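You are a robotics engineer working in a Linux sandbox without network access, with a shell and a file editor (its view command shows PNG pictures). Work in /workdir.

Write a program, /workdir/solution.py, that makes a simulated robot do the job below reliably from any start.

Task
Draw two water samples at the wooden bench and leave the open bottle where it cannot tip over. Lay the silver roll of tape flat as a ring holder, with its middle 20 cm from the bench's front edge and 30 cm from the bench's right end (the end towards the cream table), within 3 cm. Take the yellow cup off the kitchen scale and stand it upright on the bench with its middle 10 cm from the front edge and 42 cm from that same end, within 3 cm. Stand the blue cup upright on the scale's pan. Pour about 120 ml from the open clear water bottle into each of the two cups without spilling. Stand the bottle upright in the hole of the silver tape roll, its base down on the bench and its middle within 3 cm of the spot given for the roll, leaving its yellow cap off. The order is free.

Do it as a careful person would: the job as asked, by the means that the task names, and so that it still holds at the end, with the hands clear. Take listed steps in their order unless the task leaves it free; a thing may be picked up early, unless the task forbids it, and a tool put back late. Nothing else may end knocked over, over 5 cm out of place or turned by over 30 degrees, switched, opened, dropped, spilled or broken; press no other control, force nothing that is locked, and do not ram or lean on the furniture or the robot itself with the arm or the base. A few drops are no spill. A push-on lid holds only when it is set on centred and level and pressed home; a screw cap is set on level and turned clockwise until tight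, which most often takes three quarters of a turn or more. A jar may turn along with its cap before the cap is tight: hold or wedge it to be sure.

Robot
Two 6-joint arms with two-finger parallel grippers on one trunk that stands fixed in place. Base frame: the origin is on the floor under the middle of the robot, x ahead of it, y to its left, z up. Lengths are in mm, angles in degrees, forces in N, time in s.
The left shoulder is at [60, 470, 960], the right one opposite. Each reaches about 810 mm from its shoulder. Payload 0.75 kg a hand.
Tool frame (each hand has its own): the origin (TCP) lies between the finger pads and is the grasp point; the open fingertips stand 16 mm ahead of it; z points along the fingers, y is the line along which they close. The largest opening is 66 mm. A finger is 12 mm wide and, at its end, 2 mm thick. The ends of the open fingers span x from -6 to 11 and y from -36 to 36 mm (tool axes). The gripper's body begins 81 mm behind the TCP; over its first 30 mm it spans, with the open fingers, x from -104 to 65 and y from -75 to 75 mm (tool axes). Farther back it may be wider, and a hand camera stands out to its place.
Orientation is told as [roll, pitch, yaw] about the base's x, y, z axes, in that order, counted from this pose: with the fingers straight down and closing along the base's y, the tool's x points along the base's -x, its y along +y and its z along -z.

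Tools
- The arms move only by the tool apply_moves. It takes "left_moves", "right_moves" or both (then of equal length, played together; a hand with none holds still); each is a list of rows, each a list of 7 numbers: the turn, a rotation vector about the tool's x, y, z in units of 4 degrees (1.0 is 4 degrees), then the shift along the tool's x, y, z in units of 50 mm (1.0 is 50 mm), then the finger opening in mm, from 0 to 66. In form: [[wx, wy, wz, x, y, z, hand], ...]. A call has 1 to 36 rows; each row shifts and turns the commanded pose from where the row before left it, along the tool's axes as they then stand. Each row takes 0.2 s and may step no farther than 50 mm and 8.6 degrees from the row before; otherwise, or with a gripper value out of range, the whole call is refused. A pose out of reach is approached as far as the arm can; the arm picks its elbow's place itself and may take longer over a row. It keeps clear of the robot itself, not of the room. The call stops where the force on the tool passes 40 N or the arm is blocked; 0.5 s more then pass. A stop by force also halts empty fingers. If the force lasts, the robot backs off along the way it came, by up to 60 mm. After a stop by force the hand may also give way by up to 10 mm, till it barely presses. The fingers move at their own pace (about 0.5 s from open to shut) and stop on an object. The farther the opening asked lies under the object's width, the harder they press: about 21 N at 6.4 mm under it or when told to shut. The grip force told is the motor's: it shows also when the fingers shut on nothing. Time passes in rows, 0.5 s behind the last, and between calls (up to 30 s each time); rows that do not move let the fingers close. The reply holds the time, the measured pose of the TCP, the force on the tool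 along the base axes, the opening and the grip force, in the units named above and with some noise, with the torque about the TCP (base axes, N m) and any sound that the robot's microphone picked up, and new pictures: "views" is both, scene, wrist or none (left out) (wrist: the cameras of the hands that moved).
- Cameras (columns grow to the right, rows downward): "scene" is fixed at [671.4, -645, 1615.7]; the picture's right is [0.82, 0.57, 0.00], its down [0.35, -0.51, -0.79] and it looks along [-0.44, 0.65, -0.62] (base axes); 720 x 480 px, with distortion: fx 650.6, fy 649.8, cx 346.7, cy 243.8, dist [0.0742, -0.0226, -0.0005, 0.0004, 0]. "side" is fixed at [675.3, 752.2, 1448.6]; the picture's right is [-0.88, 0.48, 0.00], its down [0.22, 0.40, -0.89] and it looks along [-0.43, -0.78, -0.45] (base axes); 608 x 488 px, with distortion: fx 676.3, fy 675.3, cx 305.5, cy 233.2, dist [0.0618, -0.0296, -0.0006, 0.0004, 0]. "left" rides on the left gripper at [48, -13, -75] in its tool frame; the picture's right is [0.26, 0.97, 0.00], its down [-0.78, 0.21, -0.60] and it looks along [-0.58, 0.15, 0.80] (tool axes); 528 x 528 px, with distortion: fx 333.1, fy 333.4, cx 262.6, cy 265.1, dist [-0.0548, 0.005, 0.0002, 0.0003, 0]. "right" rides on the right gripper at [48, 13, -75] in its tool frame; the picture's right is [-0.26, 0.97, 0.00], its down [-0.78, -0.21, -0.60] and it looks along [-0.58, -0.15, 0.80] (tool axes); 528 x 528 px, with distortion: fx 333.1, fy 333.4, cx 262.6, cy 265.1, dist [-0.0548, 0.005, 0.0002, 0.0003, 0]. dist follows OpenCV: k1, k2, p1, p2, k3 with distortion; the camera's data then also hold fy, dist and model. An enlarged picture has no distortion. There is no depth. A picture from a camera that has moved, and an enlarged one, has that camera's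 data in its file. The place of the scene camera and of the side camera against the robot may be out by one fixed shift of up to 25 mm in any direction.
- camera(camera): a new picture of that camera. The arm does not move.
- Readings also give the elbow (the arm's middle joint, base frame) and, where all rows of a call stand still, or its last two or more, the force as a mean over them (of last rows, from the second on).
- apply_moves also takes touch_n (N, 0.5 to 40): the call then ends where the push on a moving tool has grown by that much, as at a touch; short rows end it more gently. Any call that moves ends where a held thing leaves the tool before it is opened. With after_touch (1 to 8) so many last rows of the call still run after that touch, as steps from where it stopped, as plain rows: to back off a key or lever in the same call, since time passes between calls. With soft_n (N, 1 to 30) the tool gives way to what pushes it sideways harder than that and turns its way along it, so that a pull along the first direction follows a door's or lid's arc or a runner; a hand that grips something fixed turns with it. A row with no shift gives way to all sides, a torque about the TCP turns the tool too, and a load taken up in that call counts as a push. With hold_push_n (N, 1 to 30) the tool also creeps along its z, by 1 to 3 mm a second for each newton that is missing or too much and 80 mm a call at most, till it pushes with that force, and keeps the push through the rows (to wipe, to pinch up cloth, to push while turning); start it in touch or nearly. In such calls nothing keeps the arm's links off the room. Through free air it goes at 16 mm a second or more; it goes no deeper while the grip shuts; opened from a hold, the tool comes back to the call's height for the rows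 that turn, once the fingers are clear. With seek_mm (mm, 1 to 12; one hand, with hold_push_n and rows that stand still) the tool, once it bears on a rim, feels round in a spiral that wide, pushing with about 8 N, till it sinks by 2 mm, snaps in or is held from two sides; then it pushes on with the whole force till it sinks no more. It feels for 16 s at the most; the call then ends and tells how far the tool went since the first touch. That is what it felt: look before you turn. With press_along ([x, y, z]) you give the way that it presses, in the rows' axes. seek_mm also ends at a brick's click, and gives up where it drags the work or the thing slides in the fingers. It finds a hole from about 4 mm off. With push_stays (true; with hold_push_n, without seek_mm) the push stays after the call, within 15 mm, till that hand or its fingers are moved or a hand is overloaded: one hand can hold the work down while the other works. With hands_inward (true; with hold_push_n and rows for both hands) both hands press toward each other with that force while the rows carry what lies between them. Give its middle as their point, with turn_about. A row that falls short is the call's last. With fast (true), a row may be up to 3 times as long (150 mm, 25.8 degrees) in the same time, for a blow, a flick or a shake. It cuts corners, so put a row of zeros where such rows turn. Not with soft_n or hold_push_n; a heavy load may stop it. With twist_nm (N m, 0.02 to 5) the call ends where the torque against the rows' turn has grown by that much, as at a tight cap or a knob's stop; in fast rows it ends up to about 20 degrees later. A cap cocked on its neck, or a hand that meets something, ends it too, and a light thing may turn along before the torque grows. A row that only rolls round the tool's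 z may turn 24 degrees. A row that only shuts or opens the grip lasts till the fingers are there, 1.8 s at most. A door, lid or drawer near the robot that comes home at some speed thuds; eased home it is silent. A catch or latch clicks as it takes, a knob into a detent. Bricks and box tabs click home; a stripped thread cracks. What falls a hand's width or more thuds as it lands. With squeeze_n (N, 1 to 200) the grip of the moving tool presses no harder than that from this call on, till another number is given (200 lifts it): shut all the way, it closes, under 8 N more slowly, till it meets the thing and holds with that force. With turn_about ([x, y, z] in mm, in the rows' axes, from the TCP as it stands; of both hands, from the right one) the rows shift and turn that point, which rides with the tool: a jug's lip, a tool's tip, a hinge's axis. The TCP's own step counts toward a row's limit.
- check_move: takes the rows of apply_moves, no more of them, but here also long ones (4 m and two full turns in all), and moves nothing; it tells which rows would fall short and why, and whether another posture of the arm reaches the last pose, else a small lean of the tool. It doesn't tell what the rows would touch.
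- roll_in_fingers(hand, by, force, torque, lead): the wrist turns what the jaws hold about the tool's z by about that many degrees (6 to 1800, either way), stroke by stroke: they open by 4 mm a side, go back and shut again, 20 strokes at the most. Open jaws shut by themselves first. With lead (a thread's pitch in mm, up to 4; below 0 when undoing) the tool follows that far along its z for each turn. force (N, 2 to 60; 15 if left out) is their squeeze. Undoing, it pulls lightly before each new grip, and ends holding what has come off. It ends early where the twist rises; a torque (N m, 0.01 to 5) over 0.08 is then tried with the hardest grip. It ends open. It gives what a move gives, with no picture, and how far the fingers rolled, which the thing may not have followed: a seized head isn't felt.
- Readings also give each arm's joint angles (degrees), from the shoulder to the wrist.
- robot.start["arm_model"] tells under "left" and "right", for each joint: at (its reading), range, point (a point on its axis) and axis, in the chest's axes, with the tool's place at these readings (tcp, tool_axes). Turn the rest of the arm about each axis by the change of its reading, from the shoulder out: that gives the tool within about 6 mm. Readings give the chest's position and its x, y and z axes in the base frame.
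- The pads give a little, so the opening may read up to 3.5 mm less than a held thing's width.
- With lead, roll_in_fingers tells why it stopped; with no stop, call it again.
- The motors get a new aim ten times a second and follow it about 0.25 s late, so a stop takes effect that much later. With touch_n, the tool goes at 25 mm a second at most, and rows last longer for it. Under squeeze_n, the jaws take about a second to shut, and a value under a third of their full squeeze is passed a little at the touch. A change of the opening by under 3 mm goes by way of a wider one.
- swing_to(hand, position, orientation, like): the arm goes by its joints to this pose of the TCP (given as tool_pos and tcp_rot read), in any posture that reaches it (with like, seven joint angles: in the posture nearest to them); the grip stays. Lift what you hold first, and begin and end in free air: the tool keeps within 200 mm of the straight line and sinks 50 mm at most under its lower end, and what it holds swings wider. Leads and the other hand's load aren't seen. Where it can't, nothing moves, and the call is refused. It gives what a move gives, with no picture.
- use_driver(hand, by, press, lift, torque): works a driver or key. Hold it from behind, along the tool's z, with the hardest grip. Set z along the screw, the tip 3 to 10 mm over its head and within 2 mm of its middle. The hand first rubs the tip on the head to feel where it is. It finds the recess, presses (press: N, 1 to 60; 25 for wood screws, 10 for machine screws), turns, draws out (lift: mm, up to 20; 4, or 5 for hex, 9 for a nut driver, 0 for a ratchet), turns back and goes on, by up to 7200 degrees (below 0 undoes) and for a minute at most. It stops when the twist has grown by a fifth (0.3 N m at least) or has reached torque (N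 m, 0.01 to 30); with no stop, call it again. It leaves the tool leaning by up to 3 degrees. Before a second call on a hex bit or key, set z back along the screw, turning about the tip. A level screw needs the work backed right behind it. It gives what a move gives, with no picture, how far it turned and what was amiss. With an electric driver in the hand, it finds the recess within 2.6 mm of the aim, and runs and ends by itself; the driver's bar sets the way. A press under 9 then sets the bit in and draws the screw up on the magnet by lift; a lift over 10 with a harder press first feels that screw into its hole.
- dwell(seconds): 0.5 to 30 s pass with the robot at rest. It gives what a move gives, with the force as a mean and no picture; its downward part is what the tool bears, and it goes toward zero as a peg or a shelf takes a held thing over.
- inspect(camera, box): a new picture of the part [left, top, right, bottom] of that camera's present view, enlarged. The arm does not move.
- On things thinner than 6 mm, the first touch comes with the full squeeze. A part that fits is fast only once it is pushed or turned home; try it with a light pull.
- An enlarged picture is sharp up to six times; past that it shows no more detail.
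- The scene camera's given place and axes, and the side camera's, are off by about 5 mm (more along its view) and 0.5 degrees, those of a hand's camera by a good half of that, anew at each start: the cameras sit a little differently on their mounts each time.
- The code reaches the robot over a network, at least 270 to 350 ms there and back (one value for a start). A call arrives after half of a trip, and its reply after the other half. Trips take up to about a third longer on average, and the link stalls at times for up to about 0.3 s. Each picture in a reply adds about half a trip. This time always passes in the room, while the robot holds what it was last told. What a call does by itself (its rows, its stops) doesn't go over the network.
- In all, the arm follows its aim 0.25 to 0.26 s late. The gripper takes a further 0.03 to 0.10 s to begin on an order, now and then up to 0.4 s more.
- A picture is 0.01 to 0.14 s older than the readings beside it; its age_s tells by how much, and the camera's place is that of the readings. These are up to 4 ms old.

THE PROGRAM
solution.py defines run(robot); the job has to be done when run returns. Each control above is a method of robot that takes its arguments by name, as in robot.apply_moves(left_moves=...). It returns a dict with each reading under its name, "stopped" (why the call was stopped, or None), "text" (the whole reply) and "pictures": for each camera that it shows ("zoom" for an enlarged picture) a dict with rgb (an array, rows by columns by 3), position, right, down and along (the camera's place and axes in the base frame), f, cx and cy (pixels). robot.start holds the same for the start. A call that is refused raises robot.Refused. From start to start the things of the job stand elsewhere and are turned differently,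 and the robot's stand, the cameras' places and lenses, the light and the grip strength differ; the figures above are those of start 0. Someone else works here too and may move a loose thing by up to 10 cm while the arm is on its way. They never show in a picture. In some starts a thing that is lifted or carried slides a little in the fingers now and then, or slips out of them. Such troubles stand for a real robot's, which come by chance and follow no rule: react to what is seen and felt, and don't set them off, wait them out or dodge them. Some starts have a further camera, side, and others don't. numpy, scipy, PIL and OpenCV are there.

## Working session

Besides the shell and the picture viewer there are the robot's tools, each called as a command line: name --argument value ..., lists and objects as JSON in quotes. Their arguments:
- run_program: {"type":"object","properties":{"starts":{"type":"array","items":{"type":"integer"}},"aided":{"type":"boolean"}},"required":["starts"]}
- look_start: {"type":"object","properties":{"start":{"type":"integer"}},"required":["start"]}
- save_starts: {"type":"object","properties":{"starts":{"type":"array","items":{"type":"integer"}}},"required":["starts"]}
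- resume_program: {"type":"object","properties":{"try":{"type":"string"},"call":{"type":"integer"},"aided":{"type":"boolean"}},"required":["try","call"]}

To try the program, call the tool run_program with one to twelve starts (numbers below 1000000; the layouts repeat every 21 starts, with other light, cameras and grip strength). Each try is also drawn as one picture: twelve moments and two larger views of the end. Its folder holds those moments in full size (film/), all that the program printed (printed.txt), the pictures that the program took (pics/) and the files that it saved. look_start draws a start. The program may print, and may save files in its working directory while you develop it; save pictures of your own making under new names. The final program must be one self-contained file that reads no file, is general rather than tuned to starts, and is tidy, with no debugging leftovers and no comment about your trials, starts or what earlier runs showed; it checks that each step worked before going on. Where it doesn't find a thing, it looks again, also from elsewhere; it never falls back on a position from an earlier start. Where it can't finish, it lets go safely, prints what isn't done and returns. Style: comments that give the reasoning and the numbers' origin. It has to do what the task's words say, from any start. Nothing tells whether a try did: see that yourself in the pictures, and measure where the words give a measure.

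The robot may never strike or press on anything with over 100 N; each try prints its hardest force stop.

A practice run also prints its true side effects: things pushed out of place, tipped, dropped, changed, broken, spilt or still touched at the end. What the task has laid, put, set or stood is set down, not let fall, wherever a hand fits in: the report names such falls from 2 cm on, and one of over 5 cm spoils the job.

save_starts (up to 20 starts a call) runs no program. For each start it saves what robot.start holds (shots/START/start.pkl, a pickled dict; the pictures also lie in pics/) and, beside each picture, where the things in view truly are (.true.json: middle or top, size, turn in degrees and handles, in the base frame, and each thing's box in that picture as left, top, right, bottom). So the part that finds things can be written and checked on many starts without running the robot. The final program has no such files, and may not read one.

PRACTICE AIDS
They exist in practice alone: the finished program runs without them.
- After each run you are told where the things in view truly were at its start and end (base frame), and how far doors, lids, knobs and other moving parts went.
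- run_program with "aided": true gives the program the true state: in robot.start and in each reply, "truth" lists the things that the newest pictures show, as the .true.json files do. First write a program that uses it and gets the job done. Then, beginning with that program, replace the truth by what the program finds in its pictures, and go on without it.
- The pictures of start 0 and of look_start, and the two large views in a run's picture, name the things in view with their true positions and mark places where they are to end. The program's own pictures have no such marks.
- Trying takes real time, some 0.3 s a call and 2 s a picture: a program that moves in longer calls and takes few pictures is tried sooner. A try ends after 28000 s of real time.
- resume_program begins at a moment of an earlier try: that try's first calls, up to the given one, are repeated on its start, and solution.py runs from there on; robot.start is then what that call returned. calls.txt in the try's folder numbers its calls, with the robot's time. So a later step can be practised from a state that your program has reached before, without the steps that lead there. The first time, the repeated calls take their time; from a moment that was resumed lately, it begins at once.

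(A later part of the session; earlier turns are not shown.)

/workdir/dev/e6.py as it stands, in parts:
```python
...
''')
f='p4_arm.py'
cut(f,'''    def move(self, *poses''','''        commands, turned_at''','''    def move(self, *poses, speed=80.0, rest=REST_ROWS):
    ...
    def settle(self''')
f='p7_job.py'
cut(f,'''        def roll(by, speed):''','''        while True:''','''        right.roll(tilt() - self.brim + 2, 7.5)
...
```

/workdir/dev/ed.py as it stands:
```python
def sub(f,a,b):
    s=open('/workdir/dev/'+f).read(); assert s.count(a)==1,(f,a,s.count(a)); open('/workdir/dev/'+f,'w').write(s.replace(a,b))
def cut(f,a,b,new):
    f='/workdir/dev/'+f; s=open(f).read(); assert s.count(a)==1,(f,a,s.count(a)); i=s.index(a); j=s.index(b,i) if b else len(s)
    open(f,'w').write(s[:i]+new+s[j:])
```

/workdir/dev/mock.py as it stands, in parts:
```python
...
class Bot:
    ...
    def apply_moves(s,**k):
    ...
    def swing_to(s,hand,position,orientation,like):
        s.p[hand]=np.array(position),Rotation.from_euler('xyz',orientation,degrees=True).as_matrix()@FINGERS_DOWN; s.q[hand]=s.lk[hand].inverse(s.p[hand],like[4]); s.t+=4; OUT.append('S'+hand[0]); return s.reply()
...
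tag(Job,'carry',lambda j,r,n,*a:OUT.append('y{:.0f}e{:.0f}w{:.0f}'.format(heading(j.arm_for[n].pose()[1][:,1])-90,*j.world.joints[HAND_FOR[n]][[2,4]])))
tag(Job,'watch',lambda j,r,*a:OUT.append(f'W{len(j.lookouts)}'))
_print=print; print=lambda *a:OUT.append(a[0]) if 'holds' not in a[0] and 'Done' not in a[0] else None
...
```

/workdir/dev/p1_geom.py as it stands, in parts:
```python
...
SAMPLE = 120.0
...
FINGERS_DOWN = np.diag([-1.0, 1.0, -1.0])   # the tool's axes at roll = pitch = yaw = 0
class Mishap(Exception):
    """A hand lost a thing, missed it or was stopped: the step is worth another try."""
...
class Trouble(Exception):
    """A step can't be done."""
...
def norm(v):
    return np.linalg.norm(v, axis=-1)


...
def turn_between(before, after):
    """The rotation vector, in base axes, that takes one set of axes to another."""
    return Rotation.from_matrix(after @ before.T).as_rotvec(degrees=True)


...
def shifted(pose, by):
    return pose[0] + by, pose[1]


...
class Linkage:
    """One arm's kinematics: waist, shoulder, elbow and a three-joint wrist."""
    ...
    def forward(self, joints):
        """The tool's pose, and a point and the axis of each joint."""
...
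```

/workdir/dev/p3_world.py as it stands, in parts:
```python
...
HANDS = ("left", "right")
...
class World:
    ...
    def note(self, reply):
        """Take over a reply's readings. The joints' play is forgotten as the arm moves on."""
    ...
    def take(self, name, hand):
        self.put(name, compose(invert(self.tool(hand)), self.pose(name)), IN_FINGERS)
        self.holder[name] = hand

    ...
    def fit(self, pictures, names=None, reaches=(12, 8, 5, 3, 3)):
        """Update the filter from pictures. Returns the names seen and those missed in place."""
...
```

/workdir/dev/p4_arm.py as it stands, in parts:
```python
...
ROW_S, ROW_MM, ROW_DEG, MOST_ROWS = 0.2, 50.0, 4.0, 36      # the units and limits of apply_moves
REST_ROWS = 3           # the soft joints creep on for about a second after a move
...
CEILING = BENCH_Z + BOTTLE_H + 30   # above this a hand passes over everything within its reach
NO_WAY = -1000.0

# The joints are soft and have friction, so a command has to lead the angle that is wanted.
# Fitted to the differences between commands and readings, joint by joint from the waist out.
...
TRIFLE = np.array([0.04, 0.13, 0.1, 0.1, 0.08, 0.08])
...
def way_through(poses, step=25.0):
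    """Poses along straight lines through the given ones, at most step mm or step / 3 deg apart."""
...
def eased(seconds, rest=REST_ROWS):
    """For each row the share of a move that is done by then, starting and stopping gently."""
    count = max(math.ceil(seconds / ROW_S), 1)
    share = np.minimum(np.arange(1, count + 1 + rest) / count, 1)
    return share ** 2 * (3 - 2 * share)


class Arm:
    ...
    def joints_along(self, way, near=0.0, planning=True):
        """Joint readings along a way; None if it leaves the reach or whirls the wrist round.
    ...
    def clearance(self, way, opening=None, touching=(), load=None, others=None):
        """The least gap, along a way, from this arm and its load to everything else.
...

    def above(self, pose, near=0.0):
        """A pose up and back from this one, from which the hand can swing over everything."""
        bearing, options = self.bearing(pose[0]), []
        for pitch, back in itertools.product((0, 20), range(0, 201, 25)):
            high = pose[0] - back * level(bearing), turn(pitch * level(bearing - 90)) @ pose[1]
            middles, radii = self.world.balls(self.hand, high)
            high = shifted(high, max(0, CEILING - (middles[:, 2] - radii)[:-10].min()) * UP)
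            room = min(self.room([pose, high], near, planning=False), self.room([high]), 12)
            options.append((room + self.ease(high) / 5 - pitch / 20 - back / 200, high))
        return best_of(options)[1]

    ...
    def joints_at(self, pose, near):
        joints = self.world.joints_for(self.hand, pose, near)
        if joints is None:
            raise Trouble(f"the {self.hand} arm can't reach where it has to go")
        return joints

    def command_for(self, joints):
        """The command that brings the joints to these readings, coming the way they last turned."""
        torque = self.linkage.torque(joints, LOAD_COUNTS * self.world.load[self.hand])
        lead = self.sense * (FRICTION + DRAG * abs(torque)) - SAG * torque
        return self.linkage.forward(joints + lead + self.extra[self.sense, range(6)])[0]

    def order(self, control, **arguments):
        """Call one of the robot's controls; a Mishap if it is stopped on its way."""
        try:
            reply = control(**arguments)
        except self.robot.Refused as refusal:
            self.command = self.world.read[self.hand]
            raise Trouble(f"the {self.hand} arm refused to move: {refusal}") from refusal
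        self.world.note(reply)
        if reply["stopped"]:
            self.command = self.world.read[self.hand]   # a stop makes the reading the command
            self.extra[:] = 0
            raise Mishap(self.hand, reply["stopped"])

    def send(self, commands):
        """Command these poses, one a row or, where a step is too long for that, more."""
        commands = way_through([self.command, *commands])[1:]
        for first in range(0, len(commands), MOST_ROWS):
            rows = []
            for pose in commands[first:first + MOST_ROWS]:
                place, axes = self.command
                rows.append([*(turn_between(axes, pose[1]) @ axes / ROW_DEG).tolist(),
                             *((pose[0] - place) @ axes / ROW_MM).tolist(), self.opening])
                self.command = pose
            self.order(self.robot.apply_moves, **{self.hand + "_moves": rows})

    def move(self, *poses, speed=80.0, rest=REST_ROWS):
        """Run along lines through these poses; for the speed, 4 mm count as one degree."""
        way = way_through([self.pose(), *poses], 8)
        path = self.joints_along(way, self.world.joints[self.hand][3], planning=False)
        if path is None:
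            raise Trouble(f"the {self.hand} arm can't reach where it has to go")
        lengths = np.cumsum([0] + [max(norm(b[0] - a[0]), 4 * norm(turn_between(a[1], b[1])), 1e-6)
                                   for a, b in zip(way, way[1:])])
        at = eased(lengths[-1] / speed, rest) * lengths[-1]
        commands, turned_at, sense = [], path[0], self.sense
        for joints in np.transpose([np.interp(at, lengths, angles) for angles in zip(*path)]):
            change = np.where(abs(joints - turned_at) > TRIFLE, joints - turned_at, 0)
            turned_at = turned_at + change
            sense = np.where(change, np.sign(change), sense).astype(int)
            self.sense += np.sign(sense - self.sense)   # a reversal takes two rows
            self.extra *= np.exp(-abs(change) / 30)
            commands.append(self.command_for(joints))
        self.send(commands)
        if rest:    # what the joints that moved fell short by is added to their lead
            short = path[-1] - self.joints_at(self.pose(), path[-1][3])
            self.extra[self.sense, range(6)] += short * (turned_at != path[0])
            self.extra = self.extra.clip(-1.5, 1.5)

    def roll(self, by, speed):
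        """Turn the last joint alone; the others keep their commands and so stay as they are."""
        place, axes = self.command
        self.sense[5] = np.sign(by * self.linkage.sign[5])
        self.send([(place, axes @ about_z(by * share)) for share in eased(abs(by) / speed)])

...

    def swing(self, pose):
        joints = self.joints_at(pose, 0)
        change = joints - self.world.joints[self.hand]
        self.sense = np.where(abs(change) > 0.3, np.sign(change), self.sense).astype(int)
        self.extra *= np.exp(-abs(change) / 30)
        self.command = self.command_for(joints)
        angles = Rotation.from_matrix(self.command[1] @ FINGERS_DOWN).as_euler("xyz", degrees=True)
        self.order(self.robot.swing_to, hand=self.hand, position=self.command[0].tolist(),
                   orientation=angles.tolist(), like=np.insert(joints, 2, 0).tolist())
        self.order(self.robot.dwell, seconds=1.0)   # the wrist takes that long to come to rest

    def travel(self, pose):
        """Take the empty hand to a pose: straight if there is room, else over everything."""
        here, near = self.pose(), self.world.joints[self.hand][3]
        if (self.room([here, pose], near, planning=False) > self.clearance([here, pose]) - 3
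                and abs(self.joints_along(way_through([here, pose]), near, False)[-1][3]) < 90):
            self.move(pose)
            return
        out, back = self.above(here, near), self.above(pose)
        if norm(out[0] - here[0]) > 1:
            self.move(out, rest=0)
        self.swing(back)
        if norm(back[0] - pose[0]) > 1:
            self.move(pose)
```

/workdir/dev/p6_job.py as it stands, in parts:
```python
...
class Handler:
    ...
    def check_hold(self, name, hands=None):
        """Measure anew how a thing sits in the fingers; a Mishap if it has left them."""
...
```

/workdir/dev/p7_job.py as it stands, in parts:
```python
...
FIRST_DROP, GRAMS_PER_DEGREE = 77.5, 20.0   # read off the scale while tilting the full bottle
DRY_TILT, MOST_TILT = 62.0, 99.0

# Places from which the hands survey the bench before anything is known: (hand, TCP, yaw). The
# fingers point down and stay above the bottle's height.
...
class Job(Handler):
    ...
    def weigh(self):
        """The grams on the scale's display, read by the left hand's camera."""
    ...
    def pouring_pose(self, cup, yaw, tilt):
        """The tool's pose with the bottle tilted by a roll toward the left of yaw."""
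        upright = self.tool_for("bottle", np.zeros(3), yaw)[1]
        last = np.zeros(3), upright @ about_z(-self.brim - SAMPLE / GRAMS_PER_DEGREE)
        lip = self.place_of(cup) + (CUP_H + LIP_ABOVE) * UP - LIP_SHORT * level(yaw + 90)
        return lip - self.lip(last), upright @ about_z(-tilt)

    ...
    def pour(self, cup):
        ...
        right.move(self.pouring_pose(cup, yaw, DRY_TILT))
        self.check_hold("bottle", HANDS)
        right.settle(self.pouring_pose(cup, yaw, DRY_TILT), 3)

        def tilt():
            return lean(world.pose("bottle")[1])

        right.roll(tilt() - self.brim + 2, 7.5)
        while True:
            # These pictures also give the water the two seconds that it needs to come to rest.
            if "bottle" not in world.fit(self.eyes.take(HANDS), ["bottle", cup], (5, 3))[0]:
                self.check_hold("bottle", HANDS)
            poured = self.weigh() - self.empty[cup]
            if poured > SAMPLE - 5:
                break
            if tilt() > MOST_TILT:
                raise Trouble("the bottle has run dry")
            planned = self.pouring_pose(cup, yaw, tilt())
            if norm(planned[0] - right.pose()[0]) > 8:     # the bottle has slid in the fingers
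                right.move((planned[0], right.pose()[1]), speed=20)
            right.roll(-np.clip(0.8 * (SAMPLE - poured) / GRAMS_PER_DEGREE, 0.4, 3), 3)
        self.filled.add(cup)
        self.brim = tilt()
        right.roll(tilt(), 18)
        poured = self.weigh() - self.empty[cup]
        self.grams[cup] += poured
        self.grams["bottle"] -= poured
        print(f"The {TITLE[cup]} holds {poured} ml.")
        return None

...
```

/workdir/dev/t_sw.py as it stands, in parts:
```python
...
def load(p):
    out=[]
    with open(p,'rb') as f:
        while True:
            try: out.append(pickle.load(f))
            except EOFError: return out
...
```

View /workdir/dev/m.png

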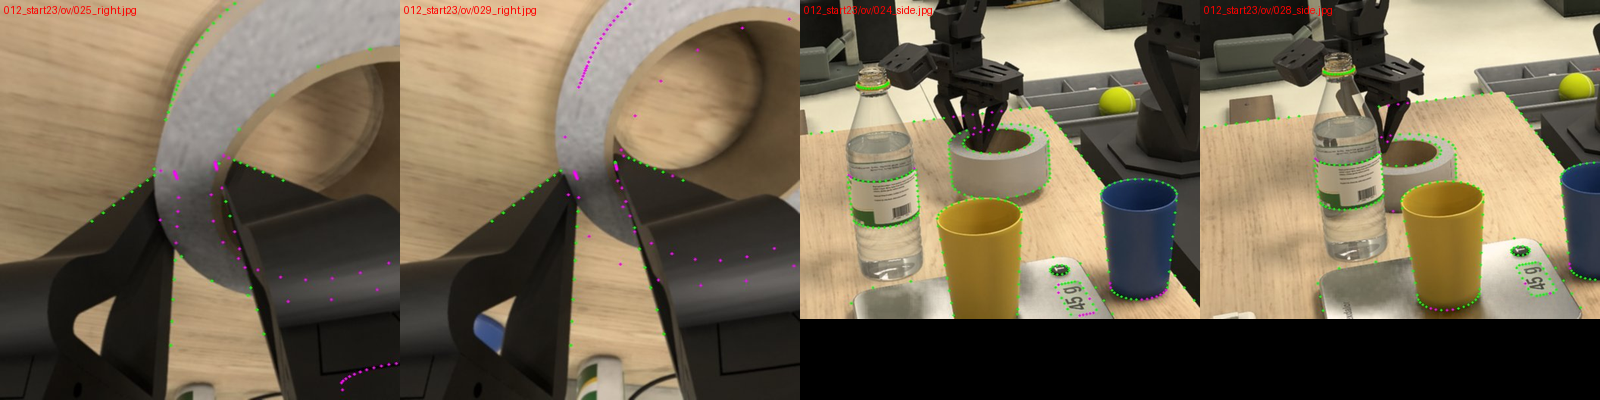

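```bash
cd /workdir/dev; python3 - <<'EOF'
import pickle
f=open('/workdir/runs/012_start10/calls.pkl','rb')
for i in range(43):
    n,kw,r=pickle.load(f)
    if i==0: print(r['arm_model']['right']['range'])
print(kw)
for s in range(21):
    st=pickle.load(open(f'/workdir/shots/{s}/start.pkl','rb')); print(s,st['right_tool_pos'],st['left_tool_pos'],end=' | ') if abs(st['right_tool_pos'][1]+470)>5 or abs(st['left_tool_pos'][1]-470)>5 else None
open('/workdir/solution.py','w').write(f'''
import numpy as np
KW={kw!r}
def run(robot):
    def t(tag,**k):
        try:
            r=robot.swing_to(**k); print(tag,'ok',r['right_joint angles'],r['time_s']); return True
        except robot.Refused as e: print(tag,'REF',e)
    s=robot.start; print(s['right_joint angles'])
    here=dict(hand='right',position=list(s['right_tool_pos']),orientation=list(s['right_tcp_rot']),like=list(s['right_joint angles']))
    if t('same',**KW): t('back',**here)
    k=dict(KW); k.pop('like')
    if t('nolike',**k): t('back',**here)
    for d in ([20,0,0],[0,0,20],[0,-30,0]):
        if t(str(d),**dict(KW,position=list(np.add(KW['position'],d)))): t('back',**here)
    t('home',hand='right',position=[300,-470,1160],orientation=[0,0,0],like=[0,-19,0,91,0,109,0])
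    t('same',**KW)
''')
EOF
tail -5 /workdir/runs/012_start10/calls.txt
```

```text
[[-175.0, 175.0], [-104.0, 70.0], [0.0, 0.0], [2.0, 178.0], [-175.0, 175.0], [-105.0, 126.0], [-175.0, 175.0]]
{'hand': 'right', 'position': [411.56262143963033, -126.42187340427103, 1249.3370663716983], 'orientation': [177.24703510774984, -71.05596226192328, -132.7662776744503], 'like': [44.2137110055108, -6.956496687688667, 0.0, 114.44298502210542, -0.2507909348812368, -34.20862764366817, 1.0693845291081756]}
2 [266.2, -233.1, 1226.8] [300.1, 469.7, 1158.0] | 39 94.5 s inspect
40 95.1 s camera
41 103.0 s apply_moves
42 107.5 s apply_moves
43 111.6 s apply_moves
```

resume_program --try "012_start10" --call 41

```text
start 10: the program ran to its end; ended at 105 s after 7 calls; force stops 0; side effects: none; picture: runs/013_start10/film.png
truly, at the start (base frame, mm): duct tape middle [370.0, -160.0, 924.0], turned -90.0 degrees; side bench top top [623.0, 300.0, 900.0], turned -90.0 degrees; plastic cup middle [498.0, 120.0, 968.0], turned -90.0 degrees; plastic cup middle [340.0, 90.0, 950.0], turned -90.0 degrees; kitchen scale pan top [518.0, 120.0, 918.0], turned -90.0 degrees; full water bottle middle [501.0, -44.0, 1006.0], turned -81.0 degrees; force gauge power button middle [363.0, 441.0, 942.0], slid to -0.0 (shut 0.0, open 2.0); force gauge zero button middle [367.0, 391.0, 942.0], slid to -0.0 (shut 0.0, open 2.0); force gauge anvil middle [456.0, 423.0, 961.0], slid to -0.0 (shut 0.0, open 12.0); force gauge middle [420.0, 420.0, 924.0], turned -86.0 degrees; rechargeable cell middle [421.0, 245.0, 905.0], turned -86.0 degrees; lid middle [350.0, 200.0, 906.0], turned -90.0 degrees; rechargeable cell middle [466.0, 245.0, 905.0], turned -97.0 degrees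; bolt middle [590.0, 360.0, 909.0], turned -80.0 degrees; microfibre cloth middle [441.0, 749.0, 903.0]; nut middle [590.0, 295.0, 904.0], turned -30.0 degrees
truly, at the end (base frame, mm): duct tape middle [506.0, -140.0, 924.0], turned -146.0 degrees; side bench top top [623.0, 300.0, 900.0], turned -90.0 degrees; plastic cup middle [498.0, 120.0, 968.0], turned -90.0 degrees; plastic cup middle [340.0, 90.0, 950.0], turned -90.0 degrees; kitchen scale pan top [518.0, 120.0, 918.0], turned -90.0 degrees; full water bottle middle [501.0, -44.0, 1006.0], turned -81.0 degrees; force gauge zero button middle [367.0, 391.0, 942.0], slid to -0.0 (shut 0.0, open 2.0); lid middle [350.0, 200.0, 906.0], turned -90.0 degrees; rechargeable cell middle [421.0, 245.0, 905.0], turned -86.0 degrees; force gauge anvil middle [456.0, 423.0, 961.0], slid to -0.0 (shut 0.0, open 12.0); force gauge power button middle [363.0, 441.0, 942.0], slid to -0.0 (shut 0.0, open 2.0); rechargeable cell middle [466.0, 245.0, 905.0], turned -97.0 degrees; force gauge middle [420.0, 420.0, 924.0], turned -86.0 degrees; kitchen scale tare button middle [414.0, 65.0, 919.0], slid to -0.0 (shut 0.0, open 2.0); kitchen scale middle [500.0, 120.0, 909.0], turned -90.0 degrees; nut middle [590.0, 295.0, 904.0], turned -30.0 degrees
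truly, parts that move: force gauge power button slides from 0 (shut) to 2 (open) mm: -0 at the start, -0 to -0 on the way, -0 at the end; force gauge zero button slides from 0 (shut) to 2 (open) mm: -0 at the start, -0 to -0 on the way, -0 at the end; force gauge anvil slides from 0 (shut) to 12 (open) mm: -0 at the start, -0 to -0 on the way, -0 at the end; kitchen scale tare button slides from 0 (shut) to 2 (open) mm: -0 at the start, -0 to -0 on the way, -0 at the end; right side bench drawer slides from 0 (shut) to 415 (open) mm: 0 at the start, 0 to 0 on the way, 0 at the end
[34.1, -1.3, 0.0, 71.9, -1.3, 105.9, 45.9]
same REF it found no way there; nothing moved
nolike REF it found no way there; nothing moved
[20, 0, 0] REF it found no way there; nothing moved
[0, 0, 20] REF it found no way there; nothing moved
[0, -30, 0] REF it found no way there; nothing moved
home ok [0.4, -18.0, 0.0, 90.3, -0.2, 108.9, 0.3] 104.7
same REF it found no way there; nothing moved
```

```bash
cd /workdir/dev; python3 - <<'EOF'
src=open('p1_geom.py').read()
open('/workdir/solution.py','w').write(src+'''
def run(robot):
    s=robot.start; lk=None
    import pickle
    st=pickle.load(open('/workdir/runs/012_start10/calls.pkl','rb'))[2]; lk=Linkage(st,'right')
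    def t(q):
        p,R=lk.forward(np.array(q,float))[0]
        try:
            r=robot.swing_to(hand='right',position=p.tolist(),orientation=Rotation.from_matrix(R@FINGERS_DOWN).as_euler('xyz',degrees=True).tolist(),like=np.insert(np.array(q,float),2,0).tolist())
            print(q,p.round(),'ok',r['right_joint angles']); return True
        except robot.Refused as e: print(q,p.round(),'REF',e)
    home=[0,-19,91,0,109,0]
    for q in ([44,-9,114,0,-34,1],[44,-9,114,0,-20,1],[44,-9,114,0,-10,1],[44,-9,114,20,-34,-20],[44,-9,114,45,-34,-45],[44,-9,114,0,-34,60],[44,-20,110,0,-34,0],[0,-9,114,0,-34,1],[44,-9,114,0,10,1]):
        if t(q): t(home)
''')
EOF
```

```text
(no output)
```

resume_program --try "012_start10" --call 41

```text
start 10: the program ran to its end; ended at 123 s after 12 calls; force stops 0; side effects: none; picture: runs/014_start10/film.png
truly, at the start (base frame, mm): duct tape middle [370.0, -160.0, 924.0], turned -90.0 degrees; side bench top top [623.0, 300.0, 900.0], turned -90.0 degrees; plastic cup middle [498.0, 120.0, 968.0], turned -90.0 degrees; plastic cup middle [340.0, 90.0, 950.0], turned -90.0 degrees; kitchen scale pan top [518.0, 120.0, 918.0], turned -90.0 degrees; full water bottle middle [501.0, -44.0, 1006.0], turned -81.0 degrees; force gauge power button middle [363.0, 441.0, 942.0], slid to -0.0 (shut 0.0, open 2.0); force gauge zero button middle [367.0, 391.0, 942.0], slid to -0.0 (shut 0.0, open 2.0); force gauge anvil middle [456.0, 423.0, 961.0], slid to -0.0 (shut 0.0, open 12.0); force gauge middle [420.0, 420.0, 924.0], turned -86.0 degrees; rechargeable cell middle [421.0, 245.0, 905.0], turned -86.0 degrees; lid middle [350.0, 200.0, 906.0], turned -90.0 degrees; rechargeable cell middle [466.0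, 245.0, 905.0], turned -97.0 degrees; bolt middle [590.0, 360.0, 909.0], turned -80.0 degrees; microfibre cloth middle [441.0, 749.0, 903.0]; nut middle [590.0, 295.0, 904.0], turned -30.0 degrees
truly, at the end (base frame, mm): duct tape middle [506.0, -140.0, 924.0], turned -146.0 degrees; side bench top top [623.0, 300.0, 900.0], turned -90.0 degrees; plastic cup middle [498.0, 120.0, 968.0], turned -90.0 degrees; plastic cup middle [340.0, 90.0, 950.0], turned -90.0 degrees; kitchen scale pan top [518.0, 120.0, 918.0], turned -90.0 degrees; full water bottle middle [501.0, -44.0, 1006.0], turned -81.0 degrees; force gauge zero button middle [367.0, 391.0, 942.0], slid to -0.0 (shut 0.0, open 2.0); lid middle [350.0, 200.0, 906.0], turned -90.0 degrees; rechargeable cell middle [421.0, 245.0, 905.0], turned -86.0 degrees; force gauge anvil middle [456.0, 423.0, 961.0], slid to -0.0 (shut 0.0, open 12.0); force gauge power button middle [363.0, 441.0, 942.0], slid to -0.0 (shut 0.0, open 2.0); rechargeable cell middle [466.0, 245.0, 905.0], turned -97.0 degrees; force gauge middle [420.0, 420.0, 924.0], turned -86.0 degrees; kitchen scale tare button middle [414.0, 65.0, 919.0], slid to -0.0 (shut 0.0, open 2.0); kitchen scale middle [500.0, 120.0, 909.0], turned -90.0 degrees; nut middle [590.0, 295.0, 904.0], turned -30.0 degrees
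truly, parts that move: force gauge power button slides from 0 (shut) to 2 (open) mm: -0 at the start, -0 to -0 on the way, -0 at the end; force gauge zero button slides from 0 (shut) to 2 (open) mm: -0 at the start, -0 to -0 on the way, -0 at the end; force gauge anvil slides from 0 (shut) to 12 (open) mm: -0 at the start, -0 to -0 on the way, -0 at the end; kitchen scale tare button slides from 0 (shut) to 2 (open) mm: -0 at the start, -0 to -0 on the way, -0 at the end; right side bench drawer slides from 0 (shut) to 415 (open) mm: 0 at the start, 0 to 0 on the way, 0 at the end
[44, -9, 114, 0, -34, 1] [ 413. -129. 1253.] REF it found no way there; nothing moved
[44, -9, 114, 0, -20, 1] [ 420. -122. 1205.] ok [43.9, -7.1, 0.0, 113.9, 0.9, -19.2, 0.0]
[0, -19, 91, 0, 109, 0] [ 301. -470. 1156.] ok [0.3, -17.6, 0.0, 91.8, 0.0, 108.7, 0.0]
[44, -9, 114, 0, -10, 1] [ 420. -122. 1171.] ok [43.7, -8.8, 0.0, 113.8, -0.6, -9.4, 1.4]
[0, -19, 91, 0, 109, 0] [ 301. -470. 1156.] ok [0.3, -17.5, 0.0, 91.6, -0.1, 108.8, 0.0]
[44, -9, 114, 20, -34, -20] [ 438. -158. 1247.] REF it found no way there; nothing moved
[44, -9, 114, 45, -34, -45] [ 462. -192. 1221.] REF it found no way there; nothing moved
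[44, -9, 114, 0, -34, 60] [ 413. -129. 1253.] REF it found no way there; nothing moved
[44, -20, 110, 0, -34, 0] [ 361. -179. 1374.] REF it found no way there; nothing moved
[0, -9, 114, 0, -34, 1] [ 551. -470. 1253.] REF it found no way there; nothing moved
[44, -9, 114, 0, 10, 1] [ 407. -135. 1104.] ok [43.9, -9.0, 0.0, 114.0, -0.8, 10.6, 2.1]
[0, -19, 91, 0, 109, 0] [ 301. -470. 1156.] ok [0.3, -17.7, 0.0, 91.8, -0.2, 108.7, 0.0]
```

```bash
cd /workdir/dev; python3 - <<'EOF'
src=open('p1_geom.py').read()
open('/workdir/solution.py','w').write(src+'''
def run(robot):
    s=robot.start
    import pickle
    st=pickle.load(open('/workdir/runs/012_start10/calls.pkl','rb'))[2]; lk=Linkage(st,'right')
    r=robot.swing_to(hand='right',position=[300,-470,1156],orientation=[0,0,0],like=[0,-19,0,91,0,109,0])
    cur=[np.array([300,-470,1156.]),FINGERS_DOWN]; q0=np.array([0,-19,91,0,109,0.])
    home=[0,-19,91,0,109,0]
    for q in ([44,-9,114,0,-34,1],home,[52,-13,112,73,-18,-69],home,[46,-7,106,-77,-15,75],[34,-1,72,-1,106,46],[44,-9,114,20,-34,-20],home):
        q=np.array(q,float); n=36; rows=[]
        for i in range(1,n+1):
            t=i/n; t=t*t*(3-2*t); p,R=lk.forward(q0+(q-q0)*t)[0]
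            rows.append([*(turn_between(cur[1],R)@cur[1]/4).tolist(),*((p-cur[0])@cur[1]/50).tolist(),66]); cur=[p,R]
        t0=r['time_s']; out=[]
        try:
          for k in range(0,36,12):
            r=robot.apply_moves(right_moves=rows[k:k+12]); out.append(np.round(r['right_joint angles'])[[0,1,3,4,5,6]].astype(int).tolist())
        except robot.Refused as e: print('REF',e)
        print(q,out,round(r['time_s']-t0,1),r['stopped']); q0=q
''')
EOF
```

```text
(no output)
```

resume_program --try "012_start10" --call 41

```text
start 10: the program ran to its end; ended at 182 s after 25 calls; force stops 0; side effects: none; picture: runs/015_start10/film.png
truly, at the start (base frame, mm): duct tape middle [370.0, -160.0, 924.0], turned -90.0 degrees; side bench top top [623.0, 300.0, 900.0], turned -90.0 degrees; plastic cup middle [498.0, 120.0, 968.0], turned -90.0 degrees; plastic cup middle [340.0, 90.0, 950.0], turned -90.0 degrees; kitchen scale pan top [518.0, 120.0, 918.0], turned -90.0 degrees; full water bottle middle [501.0, -44.0, 1006.0], turned -81.0 degrees; force gauge power button middle [363.0, 441.0, 942.0], slid to -0.0 (shut 0.0, open 2.0); force gauge zero button middle [367.0, 391.0, 942.0], slid to -0.0 (shut 0.0, open 2.0); force gauge anvil middle [456.0, 423.0, 961.0], slid to -0.0 (shut 0.0, open 12.0); force gauge middle [420.0, 420.0, 924.0], turned -86.0 degrees; rechargeable cell middle [421.0, 245.0, 905.0], turned -86.0 degrees; lid middle [350.0, 200.0, 906.0], turned -90.0 degrees; rechargeable cell middle [466.0, 245.0, 905.0], turned -97.0 degrees; bolt middle [590.0, 360.0, 909.0], turned -80.0 degrees; microfibre cloth middle [441.0, 749.0, 903.0]; nut middle [590.0, 295.0, 904.0], turned -30.0 degrees
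truly, at the end (base frame, mm): duct tape middle [506.0, -140.0, 924.0], turned -146.0 degrees; side bench top top [623.0, 300.0, 900.0], turned -90.0 degrees; plastic cup middle [498.0, 120.0, 968.0], turned -90.0 degrees; plastic cup middle [340.0, 90.0, 950.0], turned -90.0 degrees; kitchen scale pan top [518.0, 120.0, 918.0], turned -90.0 degrees; full water bottle middle [501.0, -44.0, 1006.0], turned -81.0 degrees; force gauge zero button middle [367.0, 391.0, 942.0], slid to -0.0 (shut 0.0, open 2.0); lid middle [350.0, 200.0, 906.0], turned -90.0 degrees; rechargeable cell middle [421.0, 245.0, 905.0], turned -86.0 degrees; force gauge anvil middle [456.0, 423.0, 961.0], slid to -0.0 (shut 0.0, open 12.0); force gauge power button middle [363.0, 441.0, 942.0], slid to -0.0 (shut 0.0, open 2.0); rechargeable cell middle [466.0, 245.0, 905.0], turned -97.0 degrees; force gauge middle [420.0, 420.0, 924.0], turned -86.0 degrees; kitchen scale tare button middle [414.0, 65.0, 919.0], slid to -0.0 (shut 0.0, open 2.0); kitchen scale middle [500.0, 120.0, 909.0], turned -90.0 degrees; nut middle [590.0, 295.0, 904.0], turned -30.0 degrees
truly, parts that move: force gauge power button slides from 0 (shut) to 2 (open) mm: -0 at the start, -0 to -0 on the way, -0 at the end; force gauge zero button slides from 0 (shut) to 2 (open) mm: -0 at the start, -0 to -0 on the way, -0 at the end; force gauge anvil slides from 0 (shut) to 12 (open) mm: -0 at the start, -0 to -0 on the way, -0 at the end; kitchen scale tare button slides from 0 (shut) to 2 (open) mm: -0 at the start, -0 to -0 on the way, -0 at the end; spray bottle trigger turns from 0 (shut) to 20 (open) degrees: -0 at the start, -0 to -0 on the way, -0 at the end
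[ 44.  -9. 114.   0. -34.   1.] [[11, -16, 96, 0, 73, 0], [32, -12, 108, -5, 4, 6], [44, -9, 114, 0, -33, 1]] 9.9 None
[  0. -19.  91.   0. 109.   0.] [[33, -10, 109, 3, 3, -2], [12, -15, 98, 0, 72, 1], [0, -18, 92, 0, 109, 0]] 9.7 None
[ 52. -13. 112.  73. -18. -69.] [[14, -18, 96, 19, 77, -17], [38, -14, 106, 53, 16, -50], [52, -13, 112, 73, -18, -69]] 9.8 None
[  0. -19.  91.   0. 109.   0.] [[39, -13, 107, 54, 15, -52], [14, -16, 98, 19, 76, -18], [0, -18, 92, 0, 109, 0]] 9.7 None
[ 46.  -7. 106. -77. -15.  75.] [[12, -16, 95, -20, 77, 20], [34, -10, 102, -56, 18, 55], [46, -7, 106, -76, -14, 74]] 9.9 None
[ 34.  -1.  72.  -1. 106.  46.] [[43, -5, 98, -58, 16, 68], [38, -2, 82, -21, 74, 54], [34, -1, 73, -1, 106, 46]] 9.9 None
[ 44.  -9. 114.  20. -34. -20.] [[36, -1, 82, 4, 70, 29], [41, -5, 103, 16, 3, -5], [44, -7, 114, 20, -34, -20]] 9.9 None
[  0. -19.  91.   0. 109.   0.] [[33, -10, 108, 17, 3, -17], [12, -15, 98, 5, 71, -5], [0, -18, 92, 0, 108, 0]] 9.9 None
```

```bash
cd /workdir/dev; cat > e7.py <<'EOF'
import sys; sys.path.insert(0,'/workdir/dev')
from ed import sub,cut
f='p4_arm.py'
cut(f,'''    def order(self, control''','''    def roll(self''','''    def send(self, commands):
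        """Command these poses, one a row or, where a step is too long for that, more."""
        commands = way_through([self.command, *commands])[1:]
        for first in range(0, len(commands), MOST_ROWS):
            rows, (place, axes) = [], self.command
            for pose in commands[first:first + MOST_ROWS]:
                rows.append([*(turn_between(axes, pose[1]) @ axes / ROW_DEG).tolist(),
                             *((pose[0] - place) @ axes / ROW_MM).tolist(), self.opening])
                place, axes = pose
            try:
                reply = self.robot.apply_moves(**{self.hand + "_moves": rows})
            except self.robot.Refused as refusal:
                raise Trouble(f"the {self.hand} arm refused to move: {refusal}") from refusal
            self.world.note(reply)
            self.command = place, axes
            if reply["stopped"]:
                self.command = self.world.read[self.hand]   # a stop makes the reading the command
                self.extra[:] = 0
                raise Mishap(self.hand, reply["stopped"])

    def follow(self, path, times, rest=REST_ROWS):
        """Take the joints through these readings at about these times."""
        at = eased(times[-1], rest) * times[-1]
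        commands, turned_at, sense = [], path[0], self.sense
        for joints in np.transpose([np.interp(at, times, angles) for angles in zip(*path)]):
            change = np.where(abs(joints - turned_at) > TRIFLE, joints - turned_at, 0)
            turned_at = turned_at + change
            sense = np.where(change, np.sign(change), sense).astype(int)
            self.sense += np.sign(sense - self.sense)   # a reversal takes two rows
            self.extra *= np.exp(-abs(change) / 30)
            commands.append(self.command_for(joints))
        self.send(commands)
        if rest:    # what the joints that moved fell short by is added to their lead
            short = path[-1] - self.joints_at(self.pose(), path[-1][3])
            self.extra[self.sense, range(6)] += short * (turned_at != path[0])
            self.extra = self.extra.clip(-1.5, 1.5)

    def move(self, *poses, speed=80.0, rest=REST_ROWS):
        """Run along lines through these poses; for the speed, 4 mm count as one degree."""
        way = way_through([self.pose(), *poses], 8)
        path = self.joints_along(way, self.world.joints[self.hand][3], planning=False)
        if path is None:
            raise Trouble(f"the {self.hand} arm can't reach where it has to go")
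        lengths = np.cumsum([0] + [max(norm(b[0] - a[0]), 4 * norm(turn_between(a[1], b[1])), 1e-6)
                                   for a, b in zip(way, way[1:])])
        self.follow(path, lengths / speed, rest)

    def swing(self, pose):
        """Turn each joint evenly to a pose; unlike a line, this may pass the straight wrist."""
        path = self.joints_at(self.pose(), self.world.joints[self.hand][3]), self.joints_at(pose, 0)
        self.follow(path, (0, max(abs(path[1] - path[0]).max() / SWING_SPEED, 2)))

''')
sub(f,"        self.sense[5] = np.sign(by * self.linkage.sign[5])\n","        self.sense[5] = np.sign(by * self.linkage.sign[5]) or self.sense[5]\n")
cut(f,'''    def swing(self, pose):
        joints = self''','''    def travel(''','')
cut(f,'''        out, back = self.above(here, near), self.above(pose)''',None,'''        for ceiling in CEILING + np.array([0, 40, 80]):     # a swing sags between its ends
            out, back = self.above(here, ceiling, near), self.above(pose, ceiling)
            path = np.linspace(self.joints_at(out, near), self.joints_at(back, 0), 16)
            if self.clearance([self.linkage.forward(joints)[0] for joints in path]) > 12:
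                break
        if norm(out[0] - here[0]) > 1:
            self.move(out, rest=0)
        self.swing(back)
        if norm(back[0] - pose[0]) > 1:
            self.move(pose)
''')
sub(f,"    def above(self, pose, near=0.0):","    def above(self, pose, ceiling, near=0.0):")
sub(f,"max(0, CEILING - (middles","max(0, ceiling - (middles")
sub(f,"NO_WAY = -1000.0\n","NO_WAY = -1000.0\nSWING_SPEED = 20.0      # degrees a second; the joints' friction stays well under the force stop\n")
f='p7_job.py'
sub(f,"DRY_TILT, MOST_TILT = 62.0, 99.0\n","DRY_TILT, MOST_TILT = 62.0, 99.0\nRUN_ON = 0.4            # share of a step's water that is still to come when the display is read\n")
cut(f,'''        while True:
            # These pictures''','''        self.filled.add(cup)''','''        poured = 0
        while True:
            if "bottle" not in world.fit(self.eyes.take(HANDS), ["bottle", cup], (5, 3))[0]:
                self.check_hold("bottle", HANDS)
            before, poured = poured, self.weigh() - self.empty[cup]
            if poured > SAMPLE - 5:     # a few more grams follow while the bottle is righted
                break
            if tilt() > MOST_TILT:
                raise Trouble("the bottle has run dry")
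            # The bottle may slide in the fingers; that the arm rises as it gets lighter is harmless.
            off = self.pouring_pose(cup, yaw, tilt())[0] - right.pose()[0]
            if norm(off[:2]) > 8 or not -20 < off[2] < 8:
                right.move(shifted(right.pose(), off), speed=20)
            missing = SAMPLE - poured - RUN_ON * (poured - before)
            right.roll(-np.clip(0.8 * missing / GRAMS_PER_DEGREE, 0, 3), 3)
''')
EOF
python3 e7.py; sed -i "s/^tag(Job,'watch'/tag(Arm,'swing',lambda a,r,p:OUT.append('S'+a.hand[0]))\ntag(Job,'watch'/" mock.py; time (python3 mock.py 0 11 > /tmp/m0.txt & python3 mock.py 11 21 > /tmp/m1.txt; wait); cat /tmp/m0.txt /tmp/m1.txt | sed -E 's/ y-?[0-9]+e[0-9]+w-?[0-9]+//g' | cut -c1-200
```

```text
0 [ 298. -450.]  |tape -1,88,43 |pour Sr W16 |holster W3 |yellow 1,66,-39 |blue 1,66,-54 |pour W16 |holster W3 |withdraw Sr {} 205s 92c cpu10
1 [ 298. -450.]  |tape -1,88,44 |pour Sr W16 |holster W2 |yellow 1,66,-39 |blue 1,66,-54 |pour W16 |holster W3 |withdraw Sr {} 208s 91c cpu11
2 [ 248. -550.]  |tape -1,88,32 |pour Sr W14 |holster W1 |yellow 1,42,-49 |blue 1,58,-64 |pour W14 |holster W1 |withdraw Sr {} 210s 92c cpu11
3 [ 248. -500.]  |tape -1,88,47 |pour Sr W16 |holster W3 |yellow 1,58,-46 |blue 1,66,-62 |pour W15 |holster W3 |withdraw {} 204s 88c cpu11
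4 [ 248. -500.]  |tape -1,88,48 |pour Sr W16 |holster W3 |yellow 1,58,-46 |blue 1,66,-62 |pour W15 |holster W2 |withdraw {} 200s 88c cpu11
5 [ 298. -450.]  |tape -1,88,43 |pour Sr W15 |holster W2 |yellow 1,66,-39 |blue 1,66,-54 |pour W16 |holster W3 |withdraw Sr {} 203s 92c cpu10
6 [ 298. -500.]  |tape -1,88,38 |pour Sr W14 |holster W2 |yellow -1,50,-42 |blue 1,58,-58 |pour W14 |holster W1 |withdraw Sr {} 205s 91c cpu11
7 [ 298. -500.]  |tape -1,88,36 |pour Sr W14 |holster W1 |yellow -1,50,-42 |blue 1,58,-58 |pour W14 |holster W2 |withdraw Sr {} 202s 91c cpu11
8 [ 248. -450.]  |tape -1,88,53 |pour Sr W18 |holster W4 |yellow 1,66,-42 |blue 1,75,-58 |pour W17 |holster W2 |withdraw Sr {} 208s 93c cpu12
9 [ 248. -500.]  |tape -1,88,44 |pour Sr W16 |holster W3 |yellow 1,58,-46 |blue 1,66,-62 |pour W15 |holster W3 |withdraw {} 202s 89c cpu11
10 [ 298. -450.]  |tape -1,88,45 |pour Sr W16 |holster W3 |yellow 1,66,-39 |blue 1,66,-54 |pour W16 |holster W3 |withdraw Sr {} 205s 92c cpu9
11 [ 298. -500.]  |tape -1,88,39 |pour Sr W14 |holster W1 |yellow 1,50,-42 |blue 1,58,-58 |pour W14 |holster W1 |withdraw Sr {} 205s 91c cpu11
12 [ 248. -450.]  |tape -1,88,43 |pour Sr W18 |holster W4 |yellow 1,66,-42 |blue 1,75,-59 |pour W17 |holster W4 |withdraw Sr {} 207s 93c cpu12
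13 [ 248. -500.]  |tape -1,88,46 |pour Sr W16 |holster W3 |yellow 1,58,-46 |blue 1,66,-63 |pour W15 |holster W3 |withdraw {} 200s 88c cpu11
14 [ 248. -500.]  |tape -1,88,42 |pour Sr W16 |holster W3 |yellow 1,58,-46 |blue 1,66,-63 |pour W15 |holster W2 |withdraw {} 203s 89c cpu11
15 [ 298. -450.]  |tape -1,88,44 |pour Sr W15 |holster W2 |yellow 1,66,-39 |blue 1,66,-52 |pour W16 |holster W3 |withdraw Sr {} 204s 91c cpu10
16 [ 298. -450.]  |tape -1,88,48 |pour Sr W15 |holster W2 |yellow 1,66,-39 |blue 1,66,-52 |pour W15 |holster W3 |withdraw Sr {} 207s 92c cpu10
17 [ 298. -500.]  |tape -1,88,39 |pour Sr W14 |holster W1 |yellow -1,50,-42 |blue 1,58,-58 |pour W14 |holster W1 |withdraw Sr {} 208s 93c cpu11
18 [ 248. -450.]  |tape -1,88,49 |pour Sr W18 |holster W2 |yellow 1,66,-42 |blue 1,75,-58 |pour W17 |holster W2 |withdraw Sr {} 210s 93c cpu12
19 [ 248. -450.]  |tape -1,88,48 |pour Sr W18 |holster W5 |yellow 1,66,-42 |blue 1,75,-59 |pour W17 |holster Sl W3 |withdraw Sr {} 212s 95c cpu12
20 [ 298. -450.]  |tape -1,88,43 |pour Sr W16 |holster W2 |yellow 1,66,-39 |blue 1,66,-53 |pour W15 |holster W3 |withdraw Sr {} 209s 92c cpu11
real	2m0.283s
user	3m45.008s
sys	0m0.496s
```

```bash
cd /workdir; for s in 3 8; do grep -B4 -A3 MISHAP runs/012_start$s/log.txt | grep -E "fit.*tape=|MISHAP|move" | cut -c1-150; done; echo == 7; sed -n '/>> put tape/,/>> grasp_bottle/p' runs/012_start7/log.txt | grep -v "seen [a-z]*,"| cut -c1-170
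```

```text
 15    47s   move right [ 358. -220.  976.]y47d88 err[-0.9  0.2 -1.3] 0.2deg q[40  6 99 -1 73 -5] F6
 18    47s   fit [right,scene,side] seen tape tape=[ 338.6 -270.6  900. ] 
 18    47s MISHAP right the roll is not where it was
 15    49s   move right [ 338. -178.  976.]y53d88 err[-0.2 -0.1 -0.4] 0.3deg q[46  9 95  0 74 -5] F6
 18    49s   fit [right,scene,side] seen tape tape=[ 346.7 -213.9  900. ] 
 18    49s MISHAP right the roll is not where it was
== 7
  9    26s >> put tape [ 482.1 -206.2  900. ]
  9    26s >> release right
  9    26s >> pinch tape [ 482.1 -206.2  900. ]
  9    26s   plan_pinch -> [-1,88,36.37]
 11    39s   move right [ 433. -255. 1026.]y36d88 err[-0.6  1.  -0.2] 0.4deg q[28 14 81  3 84 -9] F18
 14    39s   search tape 0.57 [ 408.7 -210.3  900. ]
 14    39s   fit [right,scene,side] seen tape tape=[ 416.3 -208.1  900. ] 
 15    46s   move right [ 445. -246.  976.]y36d88 err[ 0.9 -0.4 -1.9] 0.2deg q[29 16 84  3 79 -8] F8
 18    46s   search tape 0.59 [ 416.3 -207.9  900. ]
 18    46s   fit [right,scene,side] seen tape tape=[ 416.4 -207.9  900. ] 
 19    53s   grip right 48.0 -> 48.1
 20    56s   move right [ 445. -246.  934.]y36d88 err[-0.8 -0.9 -0. ] 0.2deg q[29 19 89  2 72 -8] F8
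 21    58s   grip right 0 -> 19.0
 21    58s   best_yaw -> 32.00
 22    60s   move right [ 446. -246.  950.]y36d88 err[ 0.8 -0.2  1.1] 0.2deg q[29 18 87  3 75 -9] F11
 25    60s   route -> [[ 446. -246.  950.]y39d88,[ 478. -245.  950.]y35d88,[ 510. -244.  950.]y31d88,[ 510. -244.  950.]y31d88]
 26    66s   move right [ 510. -244.  950.]y31d88 err[-0.5 -0.5 -1.5] 0.3deg q[25 29 68  2 81 -7] F25
 30    71s   move right [ 510. -244.  950.]y41d88 err[ 0.3 -0.1  0.8] 0.4deg q[25 30 68  3 82 -7] F21
 30    71s >> lower tape [ 482.1 -206.2  900. ]
 31    73s   move right [ 510. -244.  937.]y41d88 err[-0.2 -0.5 -1.5] 0.3deg q[25 30 70  3 80 -8] F6
 32    75s   move right [ 510. -244.  932.]y41d88 err[-0.  -0.3 -2.4] 0.4deg q[25 30 70  3 79 -8] F9
 33    77s   move right [ 510. -244.  932.]y39d88 err[-0.1  0.  -2.4] 0.0deg q[25 30 70  3 79 -8] F11
 33    77s >> release right
 34    79s   grip right 48.0 -> 48.1
 35    82s   move right [ 508. -243. 1025.]y44d88 err[ 0.6  0.5 -0.7] 0.4deg q[25 29 56  4 95 -8] F10
 36    85s   grip right 66.0 -> 65.9
 39    85s   search tape 0.64 [ 482.1 -206.6  900. ]
 39    85s   fit [right,scene,side] seen tape tape=[ 482.2 -205.7  900. ] 
 39    85s >> put tape [ 501.7 -197.3  900. ]
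 39    85s >> release right
 39    85s >> pinch tape [ 501.7 -197.3  900. ]
 39    85s   plan_pinch -> [-1,88,32.04]
 40    92s   move right [ 506. -247. 1026.]y32d88 err[-1.2 -0.8  1.5] 0.4deg q[25 28 56  3 96 -7] F29
 43    92s   search tape 0.68 [ 482.2 -205.7  900. ]
 43    92s   fit [right,scene,side] seen tape tape=[ 482.3 -205.7  900. ] 
 44    99s   move right [ 508. -246.  976.]y32d88 err[ 1.1 -1.1  0.2] 0.3deg q[25 28 66  3 85 -8] F9
 47    99s   search tape 0.66 [ 482.3 -205.7  900. ]
 47    99s   fit [right,scene,side] seen tape tape=[ 482.4 -205.7  900. ] 
 48   106s   grip right 48.0 -> 47.8
 49   107s   move right [ 508. -246.  976.]y32d88 err[0.1 0.4 1.5] 0.6deg q[25 28 66  3 86 -8] F25
 50   110s   move right [ 508. -246.  934.]y32d88 err[-0.8  0.6 -2.8] 0.3deg q[25 30 71  2 79 -8] F9
 51   112s   move right [ 508. -246.  934.]y32d88 err[0.4 0.9 3. ] 0.3deg q[25 30 72  2 78 -8] F9
 52   113s   move right [ 508. -246.  934.]y32d88 err[ 1.1 -0.8  2. ] 0.4deg q[25 30 72  3 79 -8] F20
 53   115s   grip right 0 -> 17.6
 53   115s   best_yaw -> 31.69
 54   118s   move right [ 508. -248.  949.]y28d88 err[-0.1 -0.3 -2.9] 0.6deg q[25 29 70  3 81 -8] F12
 57   118s   route -> [[ 508. -247.  953.]y35d88,[ 518. -241.  953.]y32d88,[ 529. -234.  953.]y28d88,[ 529. -234.  949.]y28d88]
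 58   123s   move right [ 529. -234.  949.]y28d88 err[-0.6 -0.8 -2.7] 0.5deg q[25 35 59  3 86 -7] F26
 62   127s   move right [ 529. -234.  949.]y42d88 err[-0.  -0.6  0.9] 0.2deg q[25 35 60  3 85 -7] F4
 62   127s >> lower tape [ 501.7 -197.3  900. ]
 63   129s   move right [ 529. -234.  936.]y42d88 err[-0.2 -0.2  0.1] 0.1deg q[25 35 62  3 83 -7] F8
 64   131s   move right [ 529. -234.  931.]y42d88 err[-0.8 -0.1 -3. ] 0.2deg q[25 35 62  3 83 -7] F20
 65   133s   move right [ 529. -234.  931.]y40d88 err[-0.3 -0.1 -3. ] 0.2deg q[25 35 62  3 82 -7] F23
 65   133s >> release right
 66   135s   grip right 48.0 -> 48.6
 67   139s   move right [ 528. -235. 1021.]y38d88 err[ 1.  -0.7 -1. ] 0.4deg q[25 35 46  2 99 -7] F31
 68   141s   grip right 66.0 -> 66.0
 71   141s   search tape 0.59 [ 502.8 -196.8  900. ]
 71   141s   fit [right,scene,side] seen tape tape=[ 502.5 -196.7  900. ] 
 71   141s >> pour yellow
 71   141s >> release right
 71   141s >> grasp_bottle
```

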